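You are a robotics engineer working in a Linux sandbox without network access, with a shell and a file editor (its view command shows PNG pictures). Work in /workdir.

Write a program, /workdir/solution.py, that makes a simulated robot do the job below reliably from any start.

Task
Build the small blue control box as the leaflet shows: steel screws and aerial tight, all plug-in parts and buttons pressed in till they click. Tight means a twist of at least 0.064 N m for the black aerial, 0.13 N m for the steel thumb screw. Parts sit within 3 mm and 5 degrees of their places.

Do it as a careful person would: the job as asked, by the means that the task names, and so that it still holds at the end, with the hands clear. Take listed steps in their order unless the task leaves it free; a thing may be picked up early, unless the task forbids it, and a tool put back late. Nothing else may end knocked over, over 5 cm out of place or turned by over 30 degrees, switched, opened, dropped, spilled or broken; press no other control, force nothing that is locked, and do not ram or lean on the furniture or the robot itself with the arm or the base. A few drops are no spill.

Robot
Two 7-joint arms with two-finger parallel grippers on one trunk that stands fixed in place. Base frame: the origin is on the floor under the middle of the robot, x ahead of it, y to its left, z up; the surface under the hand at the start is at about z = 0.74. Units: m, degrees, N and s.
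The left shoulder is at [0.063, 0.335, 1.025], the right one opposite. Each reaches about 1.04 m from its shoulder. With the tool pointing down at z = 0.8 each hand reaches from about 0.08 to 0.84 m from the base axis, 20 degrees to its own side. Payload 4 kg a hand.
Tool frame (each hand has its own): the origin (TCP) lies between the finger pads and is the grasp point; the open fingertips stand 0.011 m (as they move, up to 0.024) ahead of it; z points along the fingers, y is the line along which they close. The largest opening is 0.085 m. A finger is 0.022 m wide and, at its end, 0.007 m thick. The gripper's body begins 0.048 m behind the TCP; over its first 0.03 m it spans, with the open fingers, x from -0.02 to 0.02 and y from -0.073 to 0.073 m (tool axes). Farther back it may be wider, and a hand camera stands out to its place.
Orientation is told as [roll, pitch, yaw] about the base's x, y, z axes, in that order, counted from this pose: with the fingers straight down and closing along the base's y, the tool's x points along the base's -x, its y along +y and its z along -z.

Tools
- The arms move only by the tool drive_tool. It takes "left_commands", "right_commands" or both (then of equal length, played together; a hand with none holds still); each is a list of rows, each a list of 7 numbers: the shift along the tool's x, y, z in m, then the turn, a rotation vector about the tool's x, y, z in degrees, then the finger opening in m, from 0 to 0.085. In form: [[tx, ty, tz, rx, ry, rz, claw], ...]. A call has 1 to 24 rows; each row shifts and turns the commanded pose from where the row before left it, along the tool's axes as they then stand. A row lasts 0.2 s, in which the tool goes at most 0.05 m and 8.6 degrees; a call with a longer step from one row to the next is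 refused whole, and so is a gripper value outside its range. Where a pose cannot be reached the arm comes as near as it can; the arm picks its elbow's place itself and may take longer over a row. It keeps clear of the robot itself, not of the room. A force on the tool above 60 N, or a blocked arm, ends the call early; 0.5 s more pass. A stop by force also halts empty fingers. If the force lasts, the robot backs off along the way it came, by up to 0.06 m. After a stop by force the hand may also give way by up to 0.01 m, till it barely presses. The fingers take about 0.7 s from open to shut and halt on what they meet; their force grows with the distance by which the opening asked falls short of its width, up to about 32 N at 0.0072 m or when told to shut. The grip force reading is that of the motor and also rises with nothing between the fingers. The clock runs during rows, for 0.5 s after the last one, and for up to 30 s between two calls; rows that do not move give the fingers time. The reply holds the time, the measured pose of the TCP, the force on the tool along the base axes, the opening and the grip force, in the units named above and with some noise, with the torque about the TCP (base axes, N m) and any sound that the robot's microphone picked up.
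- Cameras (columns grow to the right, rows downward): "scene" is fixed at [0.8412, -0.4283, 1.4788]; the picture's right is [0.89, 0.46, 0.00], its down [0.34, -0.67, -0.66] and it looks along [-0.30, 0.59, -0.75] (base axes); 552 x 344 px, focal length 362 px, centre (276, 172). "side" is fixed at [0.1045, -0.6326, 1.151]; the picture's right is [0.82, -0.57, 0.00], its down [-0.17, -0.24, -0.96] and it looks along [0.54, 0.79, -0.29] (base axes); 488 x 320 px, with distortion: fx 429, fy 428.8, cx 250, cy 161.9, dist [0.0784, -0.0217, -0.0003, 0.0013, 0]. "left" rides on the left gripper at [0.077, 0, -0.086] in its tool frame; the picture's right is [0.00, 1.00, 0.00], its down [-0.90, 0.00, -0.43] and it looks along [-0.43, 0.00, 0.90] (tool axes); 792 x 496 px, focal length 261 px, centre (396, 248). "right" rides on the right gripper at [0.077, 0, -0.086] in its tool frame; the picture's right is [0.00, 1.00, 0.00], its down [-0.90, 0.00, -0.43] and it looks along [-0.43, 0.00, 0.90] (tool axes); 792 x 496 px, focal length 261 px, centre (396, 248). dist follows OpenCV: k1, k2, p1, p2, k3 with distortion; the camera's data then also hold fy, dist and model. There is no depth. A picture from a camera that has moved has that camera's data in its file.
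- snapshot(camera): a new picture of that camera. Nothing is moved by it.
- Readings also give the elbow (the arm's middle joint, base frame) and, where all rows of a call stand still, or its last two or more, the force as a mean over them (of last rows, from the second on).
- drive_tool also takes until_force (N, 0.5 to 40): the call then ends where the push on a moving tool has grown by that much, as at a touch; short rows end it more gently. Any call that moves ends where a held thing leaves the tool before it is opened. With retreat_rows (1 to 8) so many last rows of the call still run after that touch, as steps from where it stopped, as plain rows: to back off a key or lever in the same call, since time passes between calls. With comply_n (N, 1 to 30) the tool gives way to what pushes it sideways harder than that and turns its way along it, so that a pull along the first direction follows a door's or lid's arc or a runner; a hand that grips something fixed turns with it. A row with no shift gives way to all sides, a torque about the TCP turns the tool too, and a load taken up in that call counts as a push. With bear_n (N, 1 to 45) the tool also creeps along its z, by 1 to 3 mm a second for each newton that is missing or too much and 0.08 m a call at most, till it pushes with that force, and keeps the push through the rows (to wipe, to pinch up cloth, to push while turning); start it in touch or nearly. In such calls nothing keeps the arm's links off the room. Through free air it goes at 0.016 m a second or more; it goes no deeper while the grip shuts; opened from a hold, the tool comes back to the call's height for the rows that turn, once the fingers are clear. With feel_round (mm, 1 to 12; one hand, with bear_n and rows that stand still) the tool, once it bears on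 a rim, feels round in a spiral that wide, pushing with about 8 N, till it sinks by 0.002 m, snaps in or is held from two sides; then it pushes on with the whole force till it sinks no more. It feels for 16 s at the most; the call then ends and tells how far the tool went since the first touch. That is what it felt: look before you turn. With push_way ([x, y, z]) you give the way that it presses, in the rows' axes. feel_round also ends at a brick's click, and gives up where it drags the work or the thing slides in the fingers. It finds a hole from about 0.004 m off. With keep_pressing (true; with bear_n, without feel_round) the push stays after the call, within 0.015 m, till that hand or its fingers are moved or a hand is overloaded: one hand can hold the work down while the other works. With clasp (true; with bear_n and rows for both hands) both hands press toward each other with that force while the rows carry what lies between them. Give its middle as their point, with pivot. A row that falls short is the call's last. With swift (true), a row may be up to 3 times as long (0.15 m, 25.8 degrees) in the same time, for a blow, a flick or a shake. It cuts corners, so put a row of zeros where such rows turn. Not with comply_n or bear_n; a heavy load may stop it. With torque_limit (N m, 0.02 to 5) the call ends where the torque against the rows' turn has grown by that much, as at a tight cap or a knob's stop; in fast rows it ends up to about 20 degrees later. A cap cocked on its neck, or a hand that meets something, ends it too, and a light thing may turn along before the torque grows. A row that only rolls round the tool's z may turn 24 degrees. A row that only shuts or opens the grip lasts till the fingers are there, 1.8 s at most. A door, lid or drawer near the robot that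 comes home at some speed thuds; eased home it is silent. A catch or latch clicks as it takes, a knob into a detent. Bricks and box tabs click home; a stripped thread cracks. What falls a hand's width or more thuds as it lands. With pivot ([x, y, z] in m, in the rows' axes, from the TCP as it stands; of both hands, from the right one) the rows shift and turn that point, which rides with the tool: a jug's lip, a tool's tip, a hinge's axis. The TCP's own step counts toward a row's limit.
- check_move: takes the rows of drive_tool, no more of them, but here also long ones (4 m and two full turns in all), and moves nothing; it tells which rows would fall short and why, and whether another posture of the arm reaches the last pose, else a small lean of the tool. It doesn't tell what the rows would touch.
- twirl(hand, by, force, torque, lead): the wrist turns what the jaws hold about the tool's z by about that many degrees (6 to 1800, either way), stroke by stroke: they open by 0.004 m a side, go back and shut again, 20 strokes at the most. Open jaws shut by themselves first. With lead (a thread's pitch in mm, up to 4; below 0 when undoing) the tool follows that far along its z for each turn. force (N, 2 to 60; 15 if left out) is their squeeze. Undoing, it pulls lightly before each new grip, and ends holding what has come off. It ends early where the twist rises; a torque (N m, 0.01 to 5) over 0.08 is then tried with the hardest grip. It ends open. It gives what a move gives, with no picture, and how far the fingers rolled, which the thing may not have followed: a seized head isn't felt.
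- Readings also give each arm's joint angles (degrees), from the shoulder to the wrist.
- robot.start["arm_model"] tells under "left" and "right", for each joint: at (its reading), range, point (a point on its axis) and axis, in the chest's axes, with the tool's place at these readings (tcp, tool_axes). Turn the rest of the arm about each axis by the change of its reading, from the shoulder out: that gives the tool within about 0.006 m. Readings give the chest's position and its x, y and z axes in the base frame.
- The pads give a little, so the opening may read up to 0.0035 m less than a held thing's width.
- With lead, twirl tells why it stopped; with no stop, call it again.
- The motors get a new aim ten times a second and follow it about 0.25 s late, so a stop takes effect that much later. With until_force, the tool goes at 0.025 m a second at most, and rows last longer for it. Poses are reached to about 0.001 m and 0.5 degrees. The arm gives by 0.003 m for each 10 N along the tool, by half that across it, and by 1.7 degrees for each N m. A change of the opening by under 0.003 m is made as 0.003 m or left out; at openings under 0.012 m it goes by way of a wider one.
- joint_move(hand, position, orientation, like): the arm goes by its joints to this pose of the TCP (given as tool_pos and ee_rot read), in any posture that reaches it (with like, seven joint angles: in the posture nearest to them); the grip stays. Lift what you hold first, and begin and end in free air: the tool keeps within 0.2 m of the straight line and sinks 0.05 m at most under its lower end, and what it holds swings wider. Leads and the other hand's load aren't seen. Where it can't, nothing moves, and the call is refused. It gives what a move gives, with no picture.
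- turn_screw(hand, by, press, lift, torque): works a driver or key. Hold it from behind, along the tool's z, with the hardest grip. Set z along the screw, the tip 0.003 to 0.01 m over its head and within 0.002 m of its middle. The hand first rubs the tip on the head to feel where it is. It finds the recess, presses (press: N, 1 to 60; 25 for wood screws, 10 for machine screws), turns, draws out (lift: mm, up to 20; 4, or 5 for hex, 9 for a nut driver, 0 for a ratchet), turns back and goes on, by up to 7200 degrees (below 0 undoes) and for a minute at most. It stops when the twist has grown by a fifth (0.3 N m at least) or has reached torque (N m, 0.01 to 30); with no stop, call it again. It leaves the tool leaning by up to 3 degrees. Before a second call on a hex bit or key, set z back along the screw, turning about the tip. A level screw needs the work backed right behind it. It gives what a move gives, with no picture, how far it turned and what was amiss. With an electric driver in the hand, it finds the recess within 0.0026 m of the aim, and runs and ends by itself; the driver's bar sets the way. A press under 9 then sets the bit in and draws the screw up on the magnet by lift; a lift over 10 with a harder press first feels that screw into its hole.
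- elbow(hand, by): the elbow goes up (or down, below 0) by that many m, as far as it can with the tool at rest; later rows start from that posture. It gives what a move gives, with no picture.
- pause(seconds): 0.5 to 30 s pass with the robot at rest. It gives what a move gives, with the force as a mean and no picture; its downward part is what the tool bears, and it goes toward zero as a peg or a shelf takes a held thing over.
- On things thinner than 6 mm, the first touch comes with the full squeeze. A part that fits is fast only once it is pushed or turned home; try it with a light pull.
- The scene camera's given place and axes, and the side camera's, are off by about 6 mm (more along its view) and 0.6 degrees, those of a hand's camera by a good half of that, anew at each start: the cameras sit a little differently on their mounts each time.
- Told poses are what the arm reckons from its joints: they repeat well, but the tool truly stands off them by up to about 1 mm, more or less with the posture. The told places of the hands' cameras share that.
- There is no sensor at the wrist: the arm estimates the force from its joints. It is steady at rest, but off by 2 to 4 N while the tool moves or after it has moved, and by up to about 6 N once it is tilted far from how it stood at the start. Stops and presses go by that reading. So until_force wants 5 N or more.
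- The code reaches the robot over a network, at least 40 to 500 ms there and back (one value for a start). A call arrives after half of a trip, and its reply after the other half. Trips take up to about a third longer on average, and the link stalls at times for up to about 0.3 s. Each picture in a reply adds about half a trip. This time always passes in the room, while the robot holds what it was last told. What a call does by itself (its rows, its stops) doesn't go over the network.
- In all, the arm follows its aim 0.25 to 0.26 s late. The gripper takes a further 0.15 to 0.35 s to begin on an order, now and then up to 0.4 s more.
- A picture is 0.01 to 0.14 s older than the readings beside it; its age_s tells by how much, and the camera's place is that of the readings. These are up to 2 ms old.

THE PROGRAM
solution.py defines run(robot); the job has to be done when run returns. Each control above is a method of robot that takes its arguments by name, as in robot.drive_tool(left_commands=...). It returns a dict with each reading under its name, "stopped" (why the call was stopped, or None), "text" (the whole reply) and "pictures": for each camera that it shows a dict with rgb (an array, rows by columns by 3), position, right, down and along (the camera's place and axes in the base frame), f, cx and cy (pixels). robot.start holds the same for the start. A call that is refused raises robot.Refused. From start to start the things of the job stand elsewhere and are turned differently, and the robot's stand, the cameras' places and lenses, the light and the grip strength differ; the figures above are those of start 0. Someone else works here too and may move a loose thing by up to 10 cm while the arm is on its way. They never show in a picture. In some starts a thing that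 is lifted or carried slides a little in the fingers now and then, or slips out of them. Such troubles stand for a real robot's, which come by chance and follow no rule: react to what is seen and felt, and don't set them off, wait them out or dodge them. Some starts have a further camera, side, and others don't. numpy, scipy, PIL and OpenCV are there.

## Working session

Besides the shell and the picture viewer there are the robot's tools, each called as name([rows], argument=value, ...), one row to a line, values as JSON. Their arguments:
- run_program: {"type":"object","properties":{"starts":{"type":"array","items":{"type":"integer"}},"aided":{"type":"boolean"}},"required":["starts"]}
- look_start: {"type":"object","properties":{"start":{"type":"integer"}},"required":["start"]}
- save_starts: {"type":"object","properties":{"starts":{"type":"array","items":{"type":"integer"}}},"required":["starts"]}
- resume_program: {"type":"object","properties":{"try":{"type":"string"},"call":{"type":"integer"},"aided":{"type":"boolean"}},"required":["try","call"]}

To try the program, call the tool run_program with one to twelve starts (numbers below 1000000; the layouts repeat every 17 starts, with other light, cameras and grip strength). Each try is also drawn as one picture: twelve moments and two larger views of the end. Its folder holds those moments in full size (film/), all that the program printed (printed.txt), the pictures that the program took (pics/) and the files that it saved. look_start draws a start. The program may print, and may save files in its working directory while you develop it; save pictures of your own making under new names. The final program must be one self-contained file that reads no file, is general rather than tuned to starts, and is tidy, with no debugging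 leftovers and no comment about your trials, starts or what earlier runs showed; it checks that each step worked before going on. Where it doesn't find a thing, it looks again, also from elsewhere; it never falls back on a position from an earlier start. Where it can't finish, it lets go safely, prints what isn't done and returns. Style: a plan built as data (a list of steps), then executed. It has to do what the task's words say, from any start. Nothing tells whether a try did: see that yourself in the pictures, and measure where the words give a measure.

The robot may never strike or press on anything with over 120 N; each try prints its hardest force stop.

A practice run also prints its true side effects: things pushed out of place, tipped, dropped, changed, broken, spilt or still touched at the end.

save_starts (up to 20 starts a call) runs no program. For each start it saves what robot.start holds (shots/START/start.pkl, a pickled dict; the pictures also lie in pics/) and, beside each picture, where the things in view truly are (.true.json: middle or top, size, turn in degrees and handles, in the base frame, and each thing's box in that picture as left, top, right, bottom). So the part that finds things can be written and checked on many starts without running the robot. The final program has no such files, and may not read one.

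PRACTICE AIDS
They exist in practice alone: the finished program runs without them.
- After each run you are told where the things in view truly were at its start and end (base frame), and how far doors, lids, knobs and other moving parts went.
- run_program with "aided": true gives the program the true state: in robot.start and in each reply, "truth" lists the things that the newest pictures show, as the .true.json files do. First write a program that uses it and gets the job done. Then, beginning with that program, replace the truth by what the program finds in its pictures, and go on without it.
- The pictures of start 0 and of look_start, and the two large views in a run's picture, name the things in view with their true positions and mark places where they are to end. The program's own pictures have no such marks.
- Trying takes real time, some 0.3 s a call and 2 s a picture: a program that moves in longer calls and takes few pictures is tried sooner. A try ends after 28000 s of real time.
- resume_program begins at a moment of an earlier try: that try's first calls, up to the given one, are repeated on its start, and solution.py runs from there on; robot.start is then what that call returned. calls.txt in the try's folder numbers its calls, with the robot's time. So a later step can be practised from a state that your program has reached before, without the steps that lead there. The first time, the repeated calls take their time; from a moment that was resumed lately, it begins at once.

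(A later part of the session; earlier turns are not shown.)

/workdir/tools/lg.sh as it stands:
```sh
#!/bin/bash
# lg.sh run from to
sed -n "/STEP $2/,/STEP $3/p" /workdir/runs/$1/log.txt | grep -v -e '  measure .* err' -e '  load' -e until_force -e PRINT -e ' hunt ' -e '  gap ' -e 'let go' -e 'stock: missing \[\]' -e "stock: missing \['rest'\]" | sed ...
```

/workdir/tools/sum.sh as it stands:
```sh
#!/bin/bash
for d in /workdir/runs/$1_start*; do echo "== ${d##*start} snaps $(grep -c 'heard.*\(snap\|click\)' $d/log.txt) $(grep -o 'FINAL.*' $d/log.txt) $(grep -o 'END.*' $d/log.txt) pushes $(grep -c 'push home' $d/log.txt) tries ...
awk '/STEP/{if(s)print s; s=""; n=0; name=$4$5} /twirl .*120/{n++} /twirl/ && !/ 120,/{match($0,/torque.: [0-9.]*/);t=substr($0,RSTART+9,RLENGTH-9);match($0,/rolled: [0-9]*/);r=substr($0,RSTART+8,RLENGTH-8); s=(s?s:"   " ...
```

View /workdir/runs/039_start72/film.png

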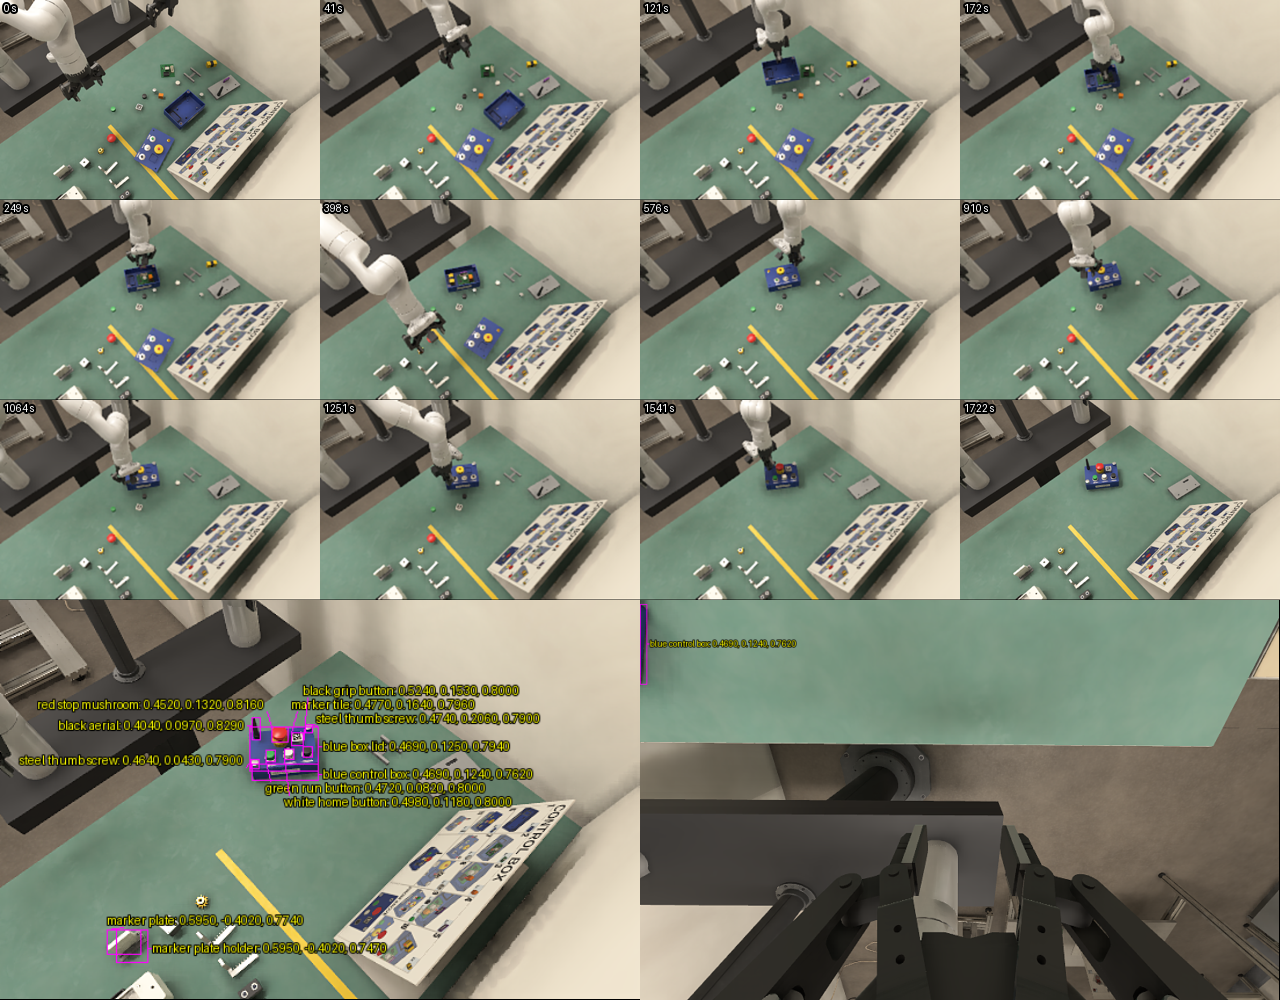

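run_program(starts=[69,70,71,73,74,75,77,78,80,81,82,83], aided=true)

```text
start 69: the program ran to its end; ended at 1865 s after 706 calls; force stops 0; side effects: none; picture: runs/041_start69/film.png
truly, at the start (base frame, m): blue control box middle [0.605, 0.06, 0.762], turned -90.0 degrees; circuit board middle [0.529, 0.217, 0.762], turned 23.0 degrees; blue box lid middle [0.426, 0.027, 0.756], turned -8.0 degrees; orange relay middle [0.421, 0.245, 0.753], turned -136.0 degrees; radio card middle [0.659, 0.277, 0.759], turned -93.0 degrees; battery pack middle [0.793, 0.343, 0.754], turned -57.0 degrees; steel thumb screw middle [0.733, -0.005, 0.752], turned 22.0 degrees; steel thumb screw middle [0.756, 0.187, 0.752], turned 105.0 degrees; marker tile middle [0.714, 0.061, 0.747], turned -78.0 degrees; green run button middle [0.728, 0.12, 0.747], turned 91.0 degrees; white home button middle [0.687, -0.076, 0.747], turned -66.0 degrees; black grip button middle [0.505, -0.151, 0.747], turned 5.0 degrees; red stop mushroom middle [0.416, -0.114, 0.754], turned -26.0 degrees; black aerial middle [0.696, 0.192, 0.791], turned -93.0 degrees; board rest middle [0.5, 0.232, 0.746], turned -113.0 degrees; small parts holder middle [0.678, 0.248, 0.751], turned -93.0 degrees
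truly, at the end (base frame, m): blue control box middle [0.597, 0.064, 0.762], turned -95.0 degrees; circuit board middle [0.592, 0.048, 0.762], turned -95.0 degrees; blue box lid middle [0.597, 0.064, 0.794], turned -95.0 degrees; orange relay middle [0.582, 0.024, 0.77], turned -95.0 degrees; radio card middle [0.617, 0.05, 0.769], turned -95.0 degrees; battery pack middle [0.607, 0.115, 0.76], turned -94.0 degrees; steel thumb screw middle [0.635, -0.009, 0.79], turned -19.0 degrees; steel thumb screw middle [0.559, 0.136, 0.79], turned 70.0 degrees; marker tile middle [0.61, 0.026, 0.796], turned -94.0 degrees; green run button middle [0.571, 0.098, 0.8], turned 87.0 degrees; white home button middle [0.568, 0.054, 0.8], turned -56.0 degrees; black grip button middle [0.564, 0.01, 0.8], turned 15.0 degrees; red stop mushroom middle [0.615, 0.067, 0.816], turned 0.0 degrees; black aerial middle [0.638, 0.121, 0.829], turned -92.0 degrees; gripper motor middle [0.525, -0.42, 0.764], turned -82.0 degrees; brass pinion middle [0.525, -0.345, 0.75], turned -90.0 degrees
battery: the fingers did not close on the battery

start 70: the program ran to its end; ended at 1522 s after 601 calls; force stops 0; side effects: none; picture: runs/041_start70/film.png
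truly, at the start (base frame, m): blue control box middle [0.674, 0.165, 0.762], turned -94.0 degrees; circuit board middle [0.513, 0.162, 0.75], turned -65.0 degrees; blue box lid middle [0.711, -0.026, 0.756], turned -80.0 degrees; orange relay middle [0.523, 0.263, 0.753], turned -112.0 degrees; radio card middle [0.733, 0.379, 0.759], turned -101.0 degrees; battery pack middle [0.794, 0.165, 0.754], turned -26.0 degrees; steel thumb screw middle [0.582, 0.471, 0.752], turned -127.0 degrees; steel thumb screw middle [0.554, 0.388, 0.752], turned -83.0 degrees; marker tile middle [0.609, -0.123, 0.747], turned -133.0 degrees; green run button middle [0.555, -0.013, 0.747], turned 30.0 degrees; white home button middle [0.786, 0.221, 0.747], turned 98.0 degrees; black grip button middle [0.767, -0.165, 0.747], turned -34.0 degrees; red stop mushroom middle [0.475, -0.127, 0.754], turned -11.0 degrees; black aerial middle [0.759, 0.29, 0.791], turned -101.0 degrees; board rest middle [0.58, 0.325, 0.746], turned -90.0 degrees; brass pinion middle [0.575, -0.245, 0.75], turned -90.0 degrees
truly, at the end (base frame, m): blue control box middle [0.676, 0.171, 0.762], turned -99.0 degrees; circuit board middle [0.67, 0.156, 0.762], turned -99.0 degrees; blue box lid middle [0.676, 0.171, 0.794], turned -99.0 degrees; orange relay middle [0.658, 0.132, 0.77], turned -99.0 degrees; battery pack middle [0.69, 0.222, 0.76], turned -99.0 degrees; steel thumb screw middle [0.709, 0.096, 0.79], turned -151.0 degrees; steel thumb screw middle [0.643, 0.246, 0.79], turned -122.0 degrees; marker tile middle [0.686, 0.132, 0.796], turned -99.0 degrees; green run button middle [0.653, 0.207, 0.8], turned 51.0 degrees; white home button middle [0.646, 0.163, 0.8], turned 89.0 degrees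; black grip button middle [0.639, 0.12, 0.8], turned -13.0 degrees; red stop mushroom middle [0.694, 0.172, 0.816], turned 18.0 degrees; black aerial middle [0.721, 0.224, 0.829], turned -109.0 degrees; marker plate middle [0.545, -0.402, 0.774], turned -90.0 degrees; marker plate holder middle [0.545, -0.402, 0.747], turned -90.0 degrees; gripper motor middle [0.575, -0.32, 0.764], turned -82.0 degrees

start 71: the program ran to its end; ended at 1784 s after 647 calls; force stops 0; side effects: none; picture: runs/041_start71/film.png
truly, at the start (base frame, m): blue control box middle [0.684, 0.019, 0.762], turned 176.0 degrees; circuit board middle [0.406, 0.214, 0.75], turned -94.0 degrees; blue box lid middle [0.495, -0.195, 0.756], turned -6.0 degrees; orange relay middle [0.537, 0.037, 0.753], turned -31.0 degrees; radio card middle [0.645, 0.283, 0.759], turned -116.0 degrees; battery pack middle [0.468, 0.318, 0.754], turned -136.0 degrees; steel thumb screw middle [0.739, 0.368, 0.752], turned 24.0 degrees; steel thumb screw middle [0.477, 0.107, 0.752], turned 180.0 degrees; marker tile middle [0.483, -0.037, 0.747], turned -103.0 degrees; green run button middle [0.496, -0.095, 0.747], turned -97.0 degrees; white home button middle [0.413, 0.031, 0.747], turned 11.0 degrees; black grip button middle [0.674, 0.119, 0.747], turned 94.0 degrees; red stop mushroom middle [0.661, -0.113, 0.754], turned -84.0 degrees; black aerial middle [0.647, 0.19, 0.791], turned -116.0 degrees; board rest middle [0.53, 0.225, 0.746], turned -90.0 degrees; small parts holder middle [0.651, 0.249, 0.751], turned -116.0 degrees
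truly, at the end (base frame, m): blue control box middle [0.644, 0.015, 0.762], turned -97.0 degrees; circuit board middle [0.638, 0.0, 0.762], turned -97.0 degrees; blue box lid middle [0.644, 0.015, 0.794], turned -97.0 degrees; orange relay middle [0.628, -0.024, 0.77], turned -97.0 degrees; battery pack middle [0.656, 0.066, 0.76], turned -97.0 degrees; steel thumb screw middle [0.68, -0.059, 0.79], turned -71.0 degrees; steel thumb screw middle [0.608, 0.088, 0.79], turned 144.0 degrees; marker tile middle [0.655, -0.024, 0.796], turned -97.0 degrees; green run button middle [0.62, 0.05, 0.8], turned -74.0 degrees; white home button middle [0.615, 0.006, 0.8], turned 5.0 degrees; black grip button middle [0.61, -0.038, 0.8], turned 88.0 degrees; red stop mushroom middle [0.662, 0.017, 0.816], turned -91.0 degrees; black aerial middle [0.686, 0.07, 0.829], turned -121.0 degrees; marker plate middle [0.495, -0.502, 0.774], turned -90.0 degrees; gripper motor middle [0.525, -0.42, 0.764], turned -82.0 degrees; brass pinion middle [0.525, -0.345, 0.75], turned -90.0 degrees

start 73: the program ran to its end; ended at 1546 s after 674 calls; force stops 0; side effects: none; picture: runs/041_start73/film.png
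truly, at the start (base frame, m): blue control box middle [0.675, 0.02, 0.762], turned -81.0 degrees; circuit board middle [0.452, -0.043, 0.75], turned -124.0 degrees; blue box lid middle [0.645, -0.189, 0.756], turned -69.0 degrees; orange relay middle [0.463, 0.08, 0.753], turned 127.0 degrees; radio card middle [0.742, 0.263, 0.759], turned -85.0 degrees; battery pack middle [0.571, 0.151, 0.754], turned -26.0 degrees; steel thumb screw middle [0.648, 0.293, 0.752], turned 84.0 degrees; steel thumb screw middle [0.477, 0.231, 0.752], turned -30.0 degrees; marker tile middle [0.792, 0.028, 0.747], turned -39.0 degrees; green run button middle [0.509, -0.015, 0.747], turned -178.0 degrees; white home button middle [0.651, 0.147, 0.747], turned 5.0 degrees; black grip button middle [0.513, -0.279, 0.747], turned -91.0 degrees; red stop mushroom middle [0.786, -0.061, 0.754], turned -41.0 degrees; black aerial middle [0.791, 0.184, 0.791], turned -85.0 degrees; board rest middle [0.58, 0.225, 0.746], turned -90.0 degrees; brass pinion middle [0.575, -0.345, 0.75], turned -90.0 degrees
truly, at the end (base frame, m): blue control box middle [0.649, 0.012, 0.762], turned -96.0 degrees; circuit board middle [0.644, -0.004, 0.762], turned -96.0 degrees; blue box lid middle [0.65, 0.012, 0.794], turned -96.0 degrees; orange relay middle [0.633, -0.028, 0.77], turned 84.0 degrees; radio card middle [0.669, -0.003, 0.769], turned -95.0 degrees; battery pack middle [0.66, 0.063, 0.76], turned -95.0 degrees; steel thumb screw middle [0.686, -0.061, 0.79], turned 20.0 degrees; steel thumb screw middle [0.612, 0.085, 0.79], turned -77.0 degrees; marker tile middle [0.662, -0.026, 0.796], turned -96.0 degrees; green run button middle [0.625, 0.047, 0.8], turned -170.0 degrees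; white home button middle [0.621, 0.003, 0.8], turned -1.0 degrees; black grip button middle [0.616, -0.041, 0.8], turned -67.0 degrees; red stop mushroom middle [0.668, 0.014, 0.816], turned -32.0 degrees; black aerial middle [0.691, 0.068, 0.829], turned -85.0 degrees; marker plate middle [0.545, -0.502, 0.774], turned -90.0 degrees; gripper motor middle [0.575, -0.42, 0.764], turned -82.0 degrees
board: the fingers did not close on the board

start 74: the program ran to its end; ended at 1579 s after 663 calls; force stops 0; side effects: none; picture: runs/041_start74/film.png
truly, at the start (base frame, m): blue control box middle [0.402, 0.055, 0.762], turned -92.0 degrees; circuit board middle [0.465, 0.357, 0.75], turned -91.0 degrees; blue box lid middle [0.598, -0.229, 0.756], turned 1.0 degrees; orange relay middle [0.546, -0.044, 0.753], turned -79.0 degrees; radio card middle [0.673, 0.293, 0.759], turned -93.0 degrees; battery pack middle [0.591, 0.065, 0.754], turned -23.0 degrees; steel thumb screw middle [0.512, 0.155, 0.752], turned -95.0 degrees; steel thumb screw middle [0.462, 0.257, 0.752], turned 145.0 degrees; marker tile middle [0.601, 0.24, 0.747], turned 176.0 degrees; green run button middle [0.38, -0.197, 0.747], turned -139.0 degrees; white home button middle [0.441, -0.105, 0.747], turned 42.0 degrees; black grip button middle [0.575, -0.139, 0.747], turned 157.0 degrees; red stop mushroom middle [0.708, -0.039, 0.754], turned 158.0 degrees; black aerial middle [0.71, 0.208, 0.791], turned -93.0 degrees; brass pinion middle [0.525, -0.345, 0.75], turned -90.0 degrees; board rest middle [0.53, 0.225, 0.746], turned -90.0 degrees
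truly, at the end (base frame, m): blue control box middle [0.392, 0.054, 0.762], turned -100.0 degrees; circuit board middle [0.386, 0.039, 0.762], turned -100.0 degrees; blue box lid middle [0.392, 0.054, 0.794], turned -100.0 degrees; orange relay middle [0.373, 0.015, 0.77], turned -100.0 degrees; radio card middle [0.411, 0.038, 0.769], turned -100.0 degrees; battery pack middle [0.406, 0.104, 0.76], turned -99.0 degrees; steel thumb screw middle [0.36, 0.129, 0.79], turned -137.0 degrees; steel thumb screw middle [0.424, -0.021, 0.79], turned 77.0 degrees; marker tile middle [0.401, 0.015, 0.796], turned -100.0 degrees; green run button middle [0.369, 0.09, 0.8], turned -153.0 degrees; white home button middle [0.362, 0.047, 0.8], turned 63.0 degrees; black grip button middle [0.355, 0.003, 0.8], turned -167.0 degrees; red stop mushroom middle [0.41, 0.055, 0.816], turned 163.0 degrees; black aerial middle [0.437, 0.107, 0.829], turned -118.0 degrees; marker plate middle [0.495, -0.502, 0.774], turned -90.0 degrees; gripper motor middle [0.525, -0.42, 0.764], turned -82.0 degrees
green button: the fingers did not close on the green button

start 75: the program ran to its end; ended at 1924 s after 745 calls; force stops 0; side effects: none; picture: runs/041_start75/film.png
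truly, at the start (base frame, m): blue control box middle [0.697, 0.054, 0.762], turned 120.0 degrees; circuit board middle [0.422, 0.011, 0.75], turned -171.0 degrees; blue box lid middle [0.639, -0.181, 0.756], turned -68.0 degrees; orange relay middle [0.617, 0.225, 0.753], turned -15.0 degrees; radio card middle [0.719, 0.28, 0.759], turned -100.0 degrees; battery pack middle [0.424, 0.209, 0.754], turned -105.0 degrees; steel thumb screw middle [0.581, -0.04, 0.752], turned -7.0 degrees; steel thumb screw middle [0.434, 0.146, 0.752], turned 171.0 degrees; marker tile middle [0.548, 0.13, 0.747], turned 149.0 degrees; green run button middle [0.498, 0.047, 0.747], turned 104.0 degrees; white home button middle [0.553, 0.035, 0.747], turned -15.0 degrees; black grip button middle [0.446, -0.067, 0.747], turned -166.0 degrees; red stop mushroom middle [0.494, -0.145, 0.754], turned -139.0 degrees; black aerial middle [0.747, 0.191, 0.791], turned -100.0 degrees; board rest middle [0.53, 0.225, 0.746], turned -90.0 degrees; brass pinion middle [0.525, -0.345, 0.75], turned -90.0 degrees
truly, at the end (base frame, m): blue control box middle [0.644, 0.062, 0.762], turned 68.0 degrees; circuit board middle [0.653, 0.075, 0.762], turned 67.0 degrees; blue box lid middle [0.643, 0.062, 0.794], turned 68.0 degrees; orange relay middle [0.67, 0.095, 0.77], turned -113.0 degrees; radio card middle [0.629, 0.081, 0.769], turned -113.0 degrees; battery pack middle [0.618, 0.016, 0.76], turned -112.0 degrees; steel thumb screw middle [0.658, -0.019, 0.79], turned -38.0 degrees; steel thumb screw middle [0.629, 0.142, 0.79], turned 119.0 degrees; marker tile middle [0.643, 0.102, 0.796], turned 68.0 degrees; green run button middle [0.657, 0.022, 0.8], turned 105.0 degrees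; white home button middle [0.674, 0.063, 0.8], turned -9.0 degrees; black grip button middle [0.691, 0.103, 0.8], turned -143.0 degrees; red stop mushroom middle [0.625, 0.065, 0.816], turned -116.0 degrees; black aerial middle [0.587, 0.02, 0.829], turned -119.0 degrees; marker plate middle [0.495, -0.502, 0.774], turned -90.0 degrees; gripper motor middle [0.525, -0.42, 0.764], turned -82.0 degrees
lid: the lid slipped out of the fingers

start 77: the program ran to its end; ended at 1533 s after 605 calls; force stops 0; side effects: none; picture: runs/041_start77/film.png
truly, at the start (base frame, m): blue control box middle [0.567, 0.075, 0.762], turned -174.0 degrees; circuit board middle [0.729, 0.008, 0.75], turned 14.0 degrees; blue box lid middle [0.675, -0.161, 0.756], turned -101.0 degrees; orange relay middle [0.464, 0.181, 0.753], turned -16.0 degrees; radio card middle [0.692, 0.244, 0.759], turned -87.0 degrees; battery pack middle [0.607, 0.341, 0.754], turned 3.0 degrees; steel thumb screw middle [0.683, 0.097, 0.752], turned 27.0 degrees; steel thumb screw middle [0.641, 0.192, 0.752], turned -90.0 degrees; marker tile middle [0.417, 0.053, 0.747], turned 134.0 degrees; green run button middle [0.731, 0.108, 0.747], turned -128.0 degrees; white home button middle [0.488, -0.096, 0.747], turned -161.0 degrees; black grip button middle [0.506, -0.168, 0.747], turned 37.0 degrees; red stop mushroom middle [0.562, -0.149, 0.754], turned -5.0 degrees; black aerial middle [0.739, 0.163, 0.791], turned -87.0 degrees; board rest middle [0.53, 0.225, 0.746], turned -90.0 degrees; small parts holder middle [0.714, 0.217, 0.751], turned -87.0 degrees
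truly, at the end (base frame, m): blue control box middle [0.559, 0.085, 0.762], turned -173.0 degrees; circuit board middle [0.543, 0.087, 0.762], turned -173.0 degrees; blue box lid middle [0.559, 0.085, 0.794], turned -173.0 degrees; orange relay middle [0.517, 0.092, 0.77], turned 7.0 degrees; radio card middle [0.55, 0.063, 0.769], turned -173.0 degrees; battery pack middle [0.612, 0.085, 0.76], turned 7.0 degrees; steel thumb screw middle [0.496, 0.034, 0.79], turned 16.0 degrees; steel thumb screw middle [0.623, 0.137, 0.79], turned -113.0 degrees; marker tile middle [0.524, 0.065, 0.796], turned -173.0 degrees; green run button middle [0.588, 0.117, 0.8], turned -136.0 degrees; white home button middle [0.544, 0.112, 0.8], turned -140.0 degrees; black grip button middle [0.5, 0.107, 0.8], turned 59.0 degrees; red stop mushroom middle [0.565, 0.068, 0.816], turned 17.0 degrees; black aerial middle [0.623, 0.057, 0.829], turned -87.0 degrees; marker plate middle [0.495, -0.502, 0.774], turned -90.0 degrees; gripper motor middle [0.525, -0.42, 0.764], turned -82.0 degrees

start 78: the program ran to its end; ended at 1938 s after 804 calls; force stops 0; side effects: none; picture: runs/041_start78/film.png
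truly, at the start (base frame, m): blue control box middle [0.579, 0.074, 0.762], turned -177.0 degrees; circuit board middle [0.408, 0.246, 0.761], turned 159.0 degrees; blue box lid middle [0.614, -0.228, 0.756], turned -159.0 degrees; orange relay middle [0.425, 0.336, 0.753], turned 122.0 degrees; radio card middle [0.703, 0.291, 0.759], turned -117.0 degrees; battery pack middle [0.712, 0.095, 0.754], turned 6.0 degrees; steel thumb screw middle [0.554, 0.219, 0.752], turned 99.0 degrees; steel thumb screw middle [0.676, 0.38, 0.752], turned -88.0 degrees; marker tile middle [0.356, -0.051, 0.747], turned -25.0 degrees; green run button middle [0.337, -0.098, 0.747], turned -80.0 degrees; white home button middle [0.455, 0.063, 0.747], turned -62.0 degrees; black grip button middle [0.452, 0.115, 0.747], turned -62.0 degrees; red stop mushroom middle [0.626, -0.099, 0.754], turned 53.0 degrees; black aerial middle [0.702, 0.198, 0.791], turned -117.0 degrees; board rest middle [0.441, 0.217, 0.746], turned -76.0 degrees; small parts holder middle [0.708, 0.257, 0.751], turned -117.0 degrees
truly, at the end (base frame, m): blue control box middle [0.58, 0.069, 0.762], turned -177.0 degrees; circuit board middle [0.565, 0.072, 0.762], turned -177.0 degrees; blue box lid middle [0.614, -0.228, 0.756], turned -159.0 degrees; orange relay middle [0.539, 0.079, 0.77], turned -177.0 degrees; radio card middle [0.703, 0.291, 0.759], turned -117.0 degrees; battery pack middle [0.712, 0.095, 0.754], turned 6.0 degrees; steel thumb screw middle [0.554, 0.219, 0.752], turned 99.0 degrees; steel thumb screw middle [0.676, 0.38, 0.752], turned -88.0 degrees; marker tile middle [0.356, -0.051, 0.747], turned -25.0 degrees; green run button middle [0.337, -0.098, 0.747], turned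 -80.0 degrees; white home button middle [0.455, 0.063, 0.747], turned -62.0 degrees; black grip button middle [0.452, 0.115, 0.747], turned -62.0 degrees; red stop mushroom middle [0.626, -0.099, 0.754], turned 53.0 degrees; black aerial middle [0.702, 0.198, 0.791], turned -117.0 degrees; board rest middle [0.441, 0.217, 0.746], turned -76.0 degrees; marker plate middle [0.495, -0.502, 0.774], turned -90.0 degrees
relay: the relay does not click
relay: the relay does not click
relay: the relay does not click
relay: the relay does not click
relay: the relay does not click
relay: the relay does not click
relay: the relay does not click
relay: the relay does not click
relay: the relay does not click
relay: the relay does not click
relay: the relay does not click
relay: the relay does not click
Not done: relay, card, battery, lid, first screw, second screw, tile, green button, white button, black button, mushroom, aerial

start 80: the program ran to its end; ended at 1702 s after 710 calls; force stops 0; side effects: none; picture: runs/041_start80/film.png
truly, at the start (base frame, m): blue control box middle [0.636, 0.088, 0.762], turned 168.0 degrees; circuit board middle [0.546, 0.349, 0.761], turned 82.0 degrees; blue box lid middle [0.711, -0.064, 0.756], turned 173.0 degrees; orange relay middle [0.433, 0.379, 0.753], turned -124.0 degrees; radio card middle [0.757, 0.293, 0.759], turned -97.0 degrees; battery pack middle [0.692, 0.351, 0.754], turned 11.0 degrees; steel thumb screw middle [0.745, 0.48, 0.752], turned 65.0 degrees; steel thumb screw middle [0.633, 0.427, 0.752], turned 149.0 degrees; marker tile middle [0.529, -0.066, 0.747], turned 151.0 degrees; green run button middle [0.5, 0.01, 0.747], turned 114.0 degrees; white home button middle [0.719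, -0.167, 0.747], turned 99.0 degrees; black grip button middle [0.571, -0.114, 0.747], turned 74.0 degrees; red stop mushroom middle [0.585, 0.203, 0.754], turned -172.0 degrees; black aerial middle [0.788, 0.205, 0.791], turned -97.0 degrees; board rest middle [0.585, 0.331, 0.746], turned -91.0 degrees; brass pinion middle [0.575, -0.245, 0.75], turned -90.0 degrees
truly, at the end (base frame, m): blue control box middle [0.629, 0.096, 0.762], turned 163.0 degrees; circuit board middle [0.615, 0.104, 0.762], turned 163.0 degrees; blue box lid middle [0.63, 0.096, 0.794], turned 163.0 degrees; orange relay middle [0.594, 0.119, 0.77], turned 163.0 degrees; battery pack middle [0.677, 0.075, 0.76], turned -17.0 degrees; steel thumb screw middle [0.551, 0.074, 0.79], turned -31.0 degrees; steel thumb screw middle [0.708, 0.118, 0.79], turned -108.0 degrees; marker tile middle [0.59, 0.091, 0.796], turned 163.0 degrees; green run button middle [0.668, 0.113, 0.8], turned 127.0 degrees; white home button middle [0.626, 0.126, 0.8], turned 127.0 degrees; black grip button middle [0.584, 0.139, 0.8], turned 102.0 degrees; red stop mushroom middle [0.628, 0.077, 0.816], turned -174.0 degrees; black aerial middle [0.676, 0.044, 0.829], turned -110.0 degrees; marker plate middle [0.545, -0.402, 0.774], turned -90.0 degrees; marker plate holder middle [0.545, -0.402, 0.747], turned -90.0 degrees; gripper motor middle [0.575, -0.32, 0.764], turned -82.0 degrees
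second screw: the fingers did not close on the second screw

start 81: the program ran to its end; ended at 2039 s after 772 calls; force stops 0; side effects: none; picture: runs/041_start81/film.png
truly, at the start (base frame, m): blue control box middle [0.635, 0.056, 0.762], turned 172.0 degrees; circuit board middle [0.591, 0.283, 0.758], turned -166.0 degrees; blue box lid middle [0.643, -0.121, 0.756], turned -45.0 degrees; orange relay middle [0.405, 0.178, 0.753], turned -94.0 degrees; radio card middle [0.68, 0.283, 0.759], turned -90.0 degrees; battery pack middle [0.504, 0.088, 0.754], turned 142.0 degrees; steel thumb screw middle [0.757, 0.321, 0.752], turned 162.0 degrees; steel thumb screw middle [0.786, 0.263, 0.752], turned 136.0 degrees; marker tile middle [0.51, -0.114, 0.747], turned 131.0 degrees; green run button middle [0.561, -0.268, 0.747], turned 147.0 degrees; white home button middle [0.465, -0.04, 0.747], turned 127.0 degrees; black grip button middle [0.514, -0.223, 0.747], turned -80.0 degrees; red stop mushroom middle [0.404, 0.079, 0.754], turned -118.0 degrees; black aerial middle [0.722, 0.2, 0.791], turned -90.0 degrees; board rest middle [0.533, 0.286, 0.746], turned -104.0 degrees; brass pinion middle [0.525, -0.345, 0.75], turned -90.0 degrees
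truly, at the end (base frame, m): blue control box middle [0.626, 0.063, 0.762], turned 27.0 degrees; circuit board middle [0.642, 0.067, 0.762], turned 27.0 degrees; blue box lid middle [0.626, 0.063, 0.794], turned 27.0 degrees; orange relay middle [0.668, 0.072, 0.77], turned -153.0 degrees; radio card middle [0.627, 0.088, 0.769], turned -153.0 degrees; battery pack middle [0.577, 0.045, 0.76], turned -152.0 degrees; steel thumb screw middle [0.667, 0.134, 0.79], turned 174.0 degrees; steel thumb screw middle [0.584, -0.007, 0.79], turned 72.0 degrees; marker tile middle [0.651, 0.094, 0.796], turned 27.0 degrees; green run button middle [0.61, 0.024, 0.8], turned 177.0 degrees; white home button middle [0.649, 0.044, 0.8], turned 139.0 degrees; black grip button middle [0.688, 0.064, 0.8], turned -53.0 degrees; red stop mushroom middle [0.614, 0.077, 0.816], turned -106.0 degrees; black aerial middle [0.556, 0.068, 0.829], turned -102.0 degrees; gripper motor middle [0.525, -0.42, 0.764], turned -82.0 degrees; brass pinion middle [0.525, -0.345, 0.75], turned -90.0 degrees
box: the box slipped out of the fingers
board: the board slipped out of the fingers

start 82: the program ran to its end; ended at 1634 s after 673 calls; force stops 0; side effects: none; picture: runs/041_start82/film.png
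truly, at the start (base frame, m): blue control box middle [0.643, 0.198, 0.762], turned 176.0 degrees; circuit board middle [0.369, 0.211, 0.75], turned 161.0 degrees; blue box lid middle [0.72, -0.118, 0.756], turned 98.0 degrees; orange relay middle [0.529, 0.381, 0.753], turned 73.0 degrees; radio card middle [0.714, 0.412, 0.759], turned -120.0 degrees; battery pack middle [0.493, 0.132, 0.754], turned -130.0 degrees; steel thumb screw middle [0.806, 0.303, 0.752], turned -64.0 degrees; steel thumb screw middle [0.589, 0.448, 0.752], turned 129.0 degrees; marker tile middle [0.452, 0.042, 0.747], turned 82.0 degrees; green run button middle [0.494, -0.003, 0.747], turned -105.0 degrees; white home button middle [0.624, 0.068, 0.747], turned -114.0 degrees; black grip button middle [0.522, -0.118, 0.747], turned 102.0 degrees; red stop mushroom middle [0.593, 0.011, 0.754], turned 117.0 degrees; black aerial middle [0.708, 0.319, 0.791], turned -120.0 degrees; brass pinion middle [0.575, -0.245, 0.75], turned -90.0 degrees; board rest middle [0.456, 0.203, 0.746], turned -92.0 degrees
truly, at the end (base frame, m): blue control box middle [0.642, 0.204, 0.762], turned 173.0 degrees; circuit board middle [0.627, 0.21, 0.762], turned 173.0 degrees; blue box lid middle [0.642, 0.204, 0.794], turned 173.0 degrees; orange relay middle [0.603, 0.221, 0.77], turned -7.0 degrees; radio card middle [0.627, 0.185, 0.769], turned 173.0 degrees; battery pack middle [0.693, 0.192, 0.76], turned 173.0 degrees; steel thumb screw middle [0.716, 0.239, 0.79], turned -100.0 degrees; steel thumb screw middle [0.568, 0.169, 0.79], turned 98.0 degrees; marker tile middle [0.603, 0.193, 0.796], turned 173.0 degrees; green run button middle [0.677, 0.228, 0.8], turned -83.0 degrees;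 white home button middle [0.634, 0.233, 0.8], turned -103.0 degrees; black grip button middle [0.59, 0.239, 0.8], turned 140.0 degrees; red stop mushroom middle [0.644, 0.186, 0.816], turned 125.0 degrees; black aerial middle [0.697, 0.161, 0.829], turned -126.0 degrees; board rest middle [0.456, 0.203, 0.746], turned -92.0 degrees; marker plate middle [0.545, -0.402, 0.774], turned -90.0 degrees
first screw: the first screw slipped out of the fingers

start 83: the program ran to its end; ended at 5745 s after 2170 calls; force stops 0; side effects: none; picture: runs/041_start83/film.png
truly, at the start (base frame, m): blue control box middle [0.711, 0.1, 0.762], turned -4.0 degrees; circuit board middle [0.457, 0.223, 0.75], turned 12.0 degrees; blue box lid middle [0.745, -0.087, 0.756], turned -107.0 degrees; orange relay middle [0.465, 0.066, 0.753], turned 153.0 degrees; radio card middle [0.74, 0.309, 0.759], turned -93.0 degrees; battery pack middle [0.667, 0.341, 0.754], turned 86.0 degrees; steel thumb screw middle [0.766, 0.424, 0.752], turned -125.0 degrees; steel thumb screw middle [0.632, 0.383, 0.752], turned 46.0 degrees; marker tile middle [0.681, 0.207, 0.747], turned -44.0 degrees; green run button middle [0.473, 0.133, 0.747], turned -126.0 degrees; white home button middle [0.448, -0.145, 0.747], turned 90.0 degrees; black grip button middle [0.567, -0.127, 0.747], turned 13.0 degrees; red stop mushroom middle [0.561, -0.074, 0.754], turned 90.0 degrees; black aerial middle [0.777, 0.223, 0.791], turned -93.0 degrees; board rest middle [0.58, 0.275, 0.746], turned -90.0 degrees; brass pinion middle [0.575, -0.295, 0.75], turned -90.0 degrees
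truly, at the end (base frame, m): blue control box middle [0.372, 0.183, 0.762], turned -149.0 degrees; circuit board middle [0.356, 0.178, 0.762], turned -149.0 degrees; blue box lid middle [0.372, 0.183, 0.794], turned -149.0 degrees; orange relay middle [0.33, 0.172, 0.77], turned -148.0 degrees; radio card middle [0.372, 0.159, 0.77], turned -148.0 degrees; battery pack middle [0.419, 0.204, 0.76], turned 31.0 degrees; steel thumb screw middle [0.335, 0.11, 0.79], turned 161.0 degrees; steel thumb screw middle [0.409, 0.256, 0.79], turned -13.0 degrees; marker tile middle [0.348, 0.15, 0.796], turned -150.0 degrees; green run button middle [0.385, 0.223, 0.8], turned -152.0 degrees; white home button middle [0.347, 0.201, 0.8], turned 119.0 degrees; black grip button middle [0.309, 0.178, 0.8], turned -62.0 degrees; red stop mushroom middle [0.384, 0.169, 0.816], turned 106.0 degrees; black aerial middle [0.442, 0.182, 0.829], turned -108.0 degrees; marker plate middle [0.545, -0.452, 0.774], turned -90.0 degrees; marker plate holder middle [0.545, -0.452, 0.747], turned -90.0 degrees
relay: the relay slipped out of the fingers
relay: the relay slid far in the fingers
relay: the relay is not to be seen
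relay: the relay is not to be seen
relay: the relay is not to be seen
relay: the fingers met something beside the relay
relay: the relay is not to be seen
relay: the fingers met something beside the relay
green button: the green button is not where it was
green button: no hand can bring the green button to its seat
green button: no hand can bring the green button to its seat
white button: the white button slipped out of the fingers
```

```bash
cd /workdir; tools/sum.sh 041 | grep '^==' | cut -c1-150; sed -n '/STEP relay/,$p' runs/041_start78/log.txt | grep -v PRINT | cut -c1-170 | head -40; grep -h "heard" runs/041*/log.txt | grep -v 'heard: snap$' | cut -c1-200 | head
```

```text
== 69 snaps 8 FINAL off: [] END real 1597 cpu 126 pushes 0 tries 13 refused 0 grip force 34
== 70 snaps 8 FINAL off: [] END real 1349 cpu 85 pushes 0 tries 13 refused 0 grip force 39
== 71 snaps 8 FINAL off: [] END real 1507 cpu 83 pushes 0 tries 14 refused 0 grip force 35
== 73 snaps 8 FINAL off: [] END real 1481 cpu 115 pushes 0 tries 13 refused 0 grip force 25
== 74 snaps 8 FINAL off: [] END real 1392 cpu 76 pushes 0 tries 13 refused 0 grip force 29
== 75 snaps 8 FINAL off: [] END real 1714 cpu 207 pushes 0 tries 13 refused 0 grip force 21
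== 77 snaps 8 FINAL off: [] END real 1284 cpu 64 pushes 0 tries 13 refused 0 grip force 31
== 78 snaps 1 FINAL off: ['lid(298.9 -38.0 18.0 0.0)', 'battery(85.0 -6.0 3.0 0.0)', 'mushroom(155.7 -62.0 0.0 0.0)', 'card(278.5 -10.0 60.0 0.0)', 'a
== 80 snaps 8 FINAL off: [] END real 1508 cpu 131 pushes 0 tries 13 refused 0 grip force 45
== 81 snaps 8 FINAL off: [] END real 1814 cpu 208 pushes 0 tries 13 refused 0 grip force 33
== 82 snaps 8 FINAL off: [] END real 1407 cpu 108 pushes 0 tries 13 refused 0 grip force 39
== 83 snaps 8 FINAL off: ['card(0.8 0.0 1.0 2.0)'] END real 5050 cpu 1144 pushes 0 tries 22 refused 0 grip force 37
[65 140] STEP relay
[65 140]  take relay left w 22.0 lean 0 at (424 336 753) cost 5.0
[68 148]   measure relay 0.83 err(-0.8 0.1 0.0 0.5) tilt 0
[75 162]   gap 21.9 force 33
[78 169]   load (0.1 0.0 0.0) (0.0 -0.0 -0.5) gap 21.9 0.57 err(-0.5 0.2 -0.1 0.1) tilt 0
[78 169]   measure board 0.66 err(0.1 -0.1 0.0 0.2) tilt 0
[82 175]   load (0.1 0.0 0.0) (0.0 -0.0 -0.5) gap 21.9 0.59 err(-0.3 0.1 -0.3 -0.0) tilt 0
[82 175]   measure board 0.60 err(0.1 -0.1 0.0 0.4) tilt 0
[84 182]     drive_tool {'until_force': 6} z 794.0 gap 21.9 F (0.3 0.0 3.2) | stopped in row 12: 
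[86 185]     drive_tool {'bear_n': 22} z 793.6 gap 21.9 F (-3.9 3.2 22.4) | 
[86 185]   tried (0.0 0.0) height 0.3 clicked False
[87 187]     drive_tool {} z 797.0 gap 21.9 F (1.0 1.8 -1.4) | heard: snap
[89 188]   load (0.1 0.0 0.0) (0.0 -0.0 -0.5) gap 21.9 0.45 err(-0.5 0.6 -0.2 -0.6) tilt 0
[89 188]   measure board 0.39 err(-0.3 -1.5 -4.0 0.3) tilt 0
[91 193]     drive_tool {'until_force': 6} z 793.0 gap 21.9 F (1.6 2.7 1.8) | stopped in row 5: 
[93 196]     drive_tool {'bear_n': 22} z 793.0 gap 21.9 F (-4.4 7.8 22.8) | 
[93 196]   tried (0.0 0.0) height -0.3 clicked False
[96 199]   load (0.1 0.0 0.0) (0.0 -0.0 -0.5) gap 21.9 0.42 err(0.1 0.3 -0.3 -0.2) tilt 0
[96 199]   measure board 0.51 err(-1.0 -0.5 -2.0 -0.3) tilt 0
[98 204]     drive_tool {'until_force': 6} z 793.0 gap 21.9 F (-0.1 1.6 1.0) | stopped in row 5: 
[100 207]     drive_tool {'bear_n': 22} z 792.9 gap 21.9 F (-7.7 7.6 22.9) | 
[100 207]   tried (1.3 0.0) height -0.4 clicked False
[100 207]   let go, height -2.4
[102 211]   push home
[106 216]   measure relay 0.64 err(-0.0 0.6 2.0 -0.3) tilt 0
[110 228]     drive_tool {'bear_n': 32} z 805.9 gap 0.0 F (-8.2 5.7 32.5) | 
[152 292] stock: missing ['relay']
[152 292]  hunt relay
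[165 351]   near (539 80 772) 0.41 ('(538 80 770)', 'tilt 0', 'err(-0.7 0.6 -0.1 -0.2) tilt 0')
[165 351]   push home
[168 370]   measure relay 0.69 err(-0.6 0.7 -0.1 -0.1) tilt 0
[172 381]     drive_tool {'bear_n': 32} z 806.0 gap 0.0 F (-9.7 5.9 32.5) | 
[214 446] stock: missing ['relay']
[214 446]  hunt relay
[227 505]   near (538 80 770) 0.40 ('(538 80 770)', 'tilt 0', 'err(-0.7 0.7 -0.0 -0.5) tilt 0')
[227 505]   push home
[230 525]   measure relay 0.68 err(-0.8 0.4 -0.0 -0.3) tilt 0
[234 536]     drive_tool {'bear_n': 32} z 805.7 gap 0.0 F (-9.5 6.9 33.2) | 
[276 602] stock: missing ['relay']
[276 602]  hunt relay
```

```bash
cd /workdir; tools/lg.sh 041_start83 relay card 150 | head -90
```

```text
85 STEP relay
85 take relay left w 22.0 lean 0 at (464 66 753) cost 4.6
96 joint_move {} z 850.1 gap 0.0 F (0.2 -0.1 -1.2) | stopped: the held thing left the tool
97 !travel the relay slipped out of the fingers score 0.87
138 stock: missing [relay]
151 near (648 86 753) 0.26 ((631 107 757), tilt 90, err(-0.7 0.2 0.1 -0.3) tilt 90)
163 near (631 107 757) 0.21 ((629 108 760), tilt 90, err(-3.1 1.4 6.2 34.5) tilt 90)
176 near (759 -92 753) 0.01 ((769 -84 754), tilt 12, err(136.5 -191.2 -6.0 39.9) tilt 90)
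188 near (596 -218 774) 0.01 ((648 86 753), tilt 0, err(16.4 -20.6 -6.0 65.6) tilt 90)
188 take relay right w 16.0 lean 140 at (631 107 757) cost 29.9
198 put at (455 47 756) tilt 90
200 !travel the relay slid far in the fingers score 0.59
202 set aside
202 put at (439 57 756) tilt 90
252 stock: missing [relay]
265 near (452 60 756) 0.19 ((452 59 757), tilt 90, err(-0.3 0.3 0.3 -1.0) tilt 90)
277 near (452 60 756) 0.20 ((452 59 757), tilt 90, err(-0.4 0.2 0.4 -1.3) tilt 90)
290 near (766 -81 751) 0.02 ((452 59 757), tilt 90, err(0.0 0.1 0.3 -0.0) tilt 90)
302 near (573 -291 755) 0.10 ((458 49 762), tilt 90, err(6.0 -10.3 5.0 -1.5) tilt 90)
342 stock: missing [relay]
355 near (452 60 756) 0.19 ((452 59 757), tilt 90, err(-0.2 0.2 0.4 -1.1) tilt 90)
367 near (452 60 756) 0.18 ((452 59 757), tilt 90, err(-0.2 0.3 0.5 -1.0) tilt 90)
380 near (762 -96 752) 0.03 ((453 62 757), tilt 85, err(0.8 3.0 -1.6 -10.8) tilt 90)
392 near (568 -263 801) 0.14 ((453 57 758), tilt 90, err(1.4 -2.2 1.0 1.2) tilt 90)
432 stock: missing [relay]
445 near (452 60 756) 0.19 ((452 59 757), tilt 90, err(-0.4 0.2 0.3 -1.2) tilt 90)
457 near (451 60 757) 0.19 ((452 59 757), tilt 90, err(-0.3 0.2 0.4 -1.1) tilt 90)
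470 near (768 -81 751) 0.02 ((449 63 760), tilt 90, err(-2.8 3.6 5.8 -68.2) tilt 90)
482 near (574 -295 748) 0.09 ((459 46 764), tilt 90, err(7.4 -13.2 6.6 -1.8) tilt 90)
522 stock: missing [relay]
535 near (452 60 756) 0.18 ((452 59 757), tilt 90, err(-0.2 0.1 0.5 -0.8) tilt 90)
547 near (452 60 757) 0.21 ((452 59 757), tilt 90, err(-0.2 0.1 0.3 -0.7) tilt 90)
560 near (759 -93 754) 0.03 ((451 60 757), tilt 90, err(-1.3 1.2 -0.4 -0.2) tilt 90)
572 near (575 -295 749) 0.10 ((460 45 764), tilt 90, err(7.8 -13.6 6.7 -1.8) tilt 90)
572 take relay right w 26.0 lean 90 at (452 59 757) cost 27.8
579 !take the fingers met something beside the relay score 0.86
620 stock: missing [relay]
633 near (452 59 757) 0.19 ((451 61 757), tilt 90, err(0.2 0.6 0.4 -1.9) tilt 90)
645 near (451 61 757) 0.19 ((451 60 757), tilt 90, err(0.3 0.4 0.4 -1.4) tilt 90)
658 near (559 -253 802) 0.19 ((452 59 758), tilt 90, err(1.2 -1.1 0.9 -0.5) tilt 90)
670 near (762 -94 750) 0.04 ((452 59 758), tilt 90, err(1.3 -0.6 1.2 -0.6) tilt 90)
710 stock: missing [relay]
723 near (452 59 757) 0.19 ((451 60 758), tilt 90, err(0.1 0.4 0.5 -1.9) tilt 90)
735 near (451 61 758) 0.21 ((451 61 757), tilt 90, err(0.2 0.5 0.4 -1.7) tilt 90)
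748 near (774 -85 751) 0.01 ((767 -91 754), tilt 100, err(315.6 -151.2 -6.0 -9.5) tilt 90)
760 near (805 -39 747) 0.02 ((806 -36 754), tilt 98, err(355.2 -96.3 -6.0 -41.1) tilt 90)
760 take relay right w 16.0 lean 120 at (451 61 757) cost 48.6
770 put at (405 111 756) tilt 90
793 near (392 108 756) 0.30 ((390 109 764), tilt 90, err(-1.0 -0.4 1.8 -1.4) tilt 95)
793 take relay right w 16.0 lean 40 at (390 109 764) cost 56.5
802 !take the fingers met something beside the relay score 0.78
843 stock: missing [relay]
856 near (390 108 764) 0.37 ((391 108 764), tilt 95, err(0.1 -0.8 0.7 -0.8) tilt 95)
856 take relay right w 26.0 lean 90 at (391 108 764) cost 24.2
867 put at (465 51 756) tilt 90
887 near (452 48 756) 0.50 ((451 49 751), tilt 90, err(-0.6 0.2 0.0 -1.0) tilt 90)
887 take relay right w 16.0 lean 40 at (451 49 751) cost 103.9
912 drive_tool {bear_n: 22} z 802.5 gap 16.1 F (-5.1 -7.1 21.7) | 
912 tried (0.0 0.0) height 7.9 clicked False
919 drive_tool {bear_n: 22} z 802.6 gap 16.1 F (-5.2 -9.2 23.6) | 
919 tried (0.0 0.0) height 8.0 clicked False
926 drive_tool {bear_n: 22} z 802.7 gap 16.1 F (-7.8 -8.1 21.7) | 
926 tried (1.3 0.0) height 8.1 clicked False
933 drive_tool {bear_n: 22} z 802.3 gap 16.1 F (-7.9 -7.3 22.7) | 
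933 tried (-1.3 0.0) height 7.7 clicked False
941 drive_tool {bear_n: 22} z 795.9 gap 16.1 F (-6.9 -8.2 21.4) | heard: snap
941 tried (0.7 1.1) height 1.3 clicked True
943 STEP card
```

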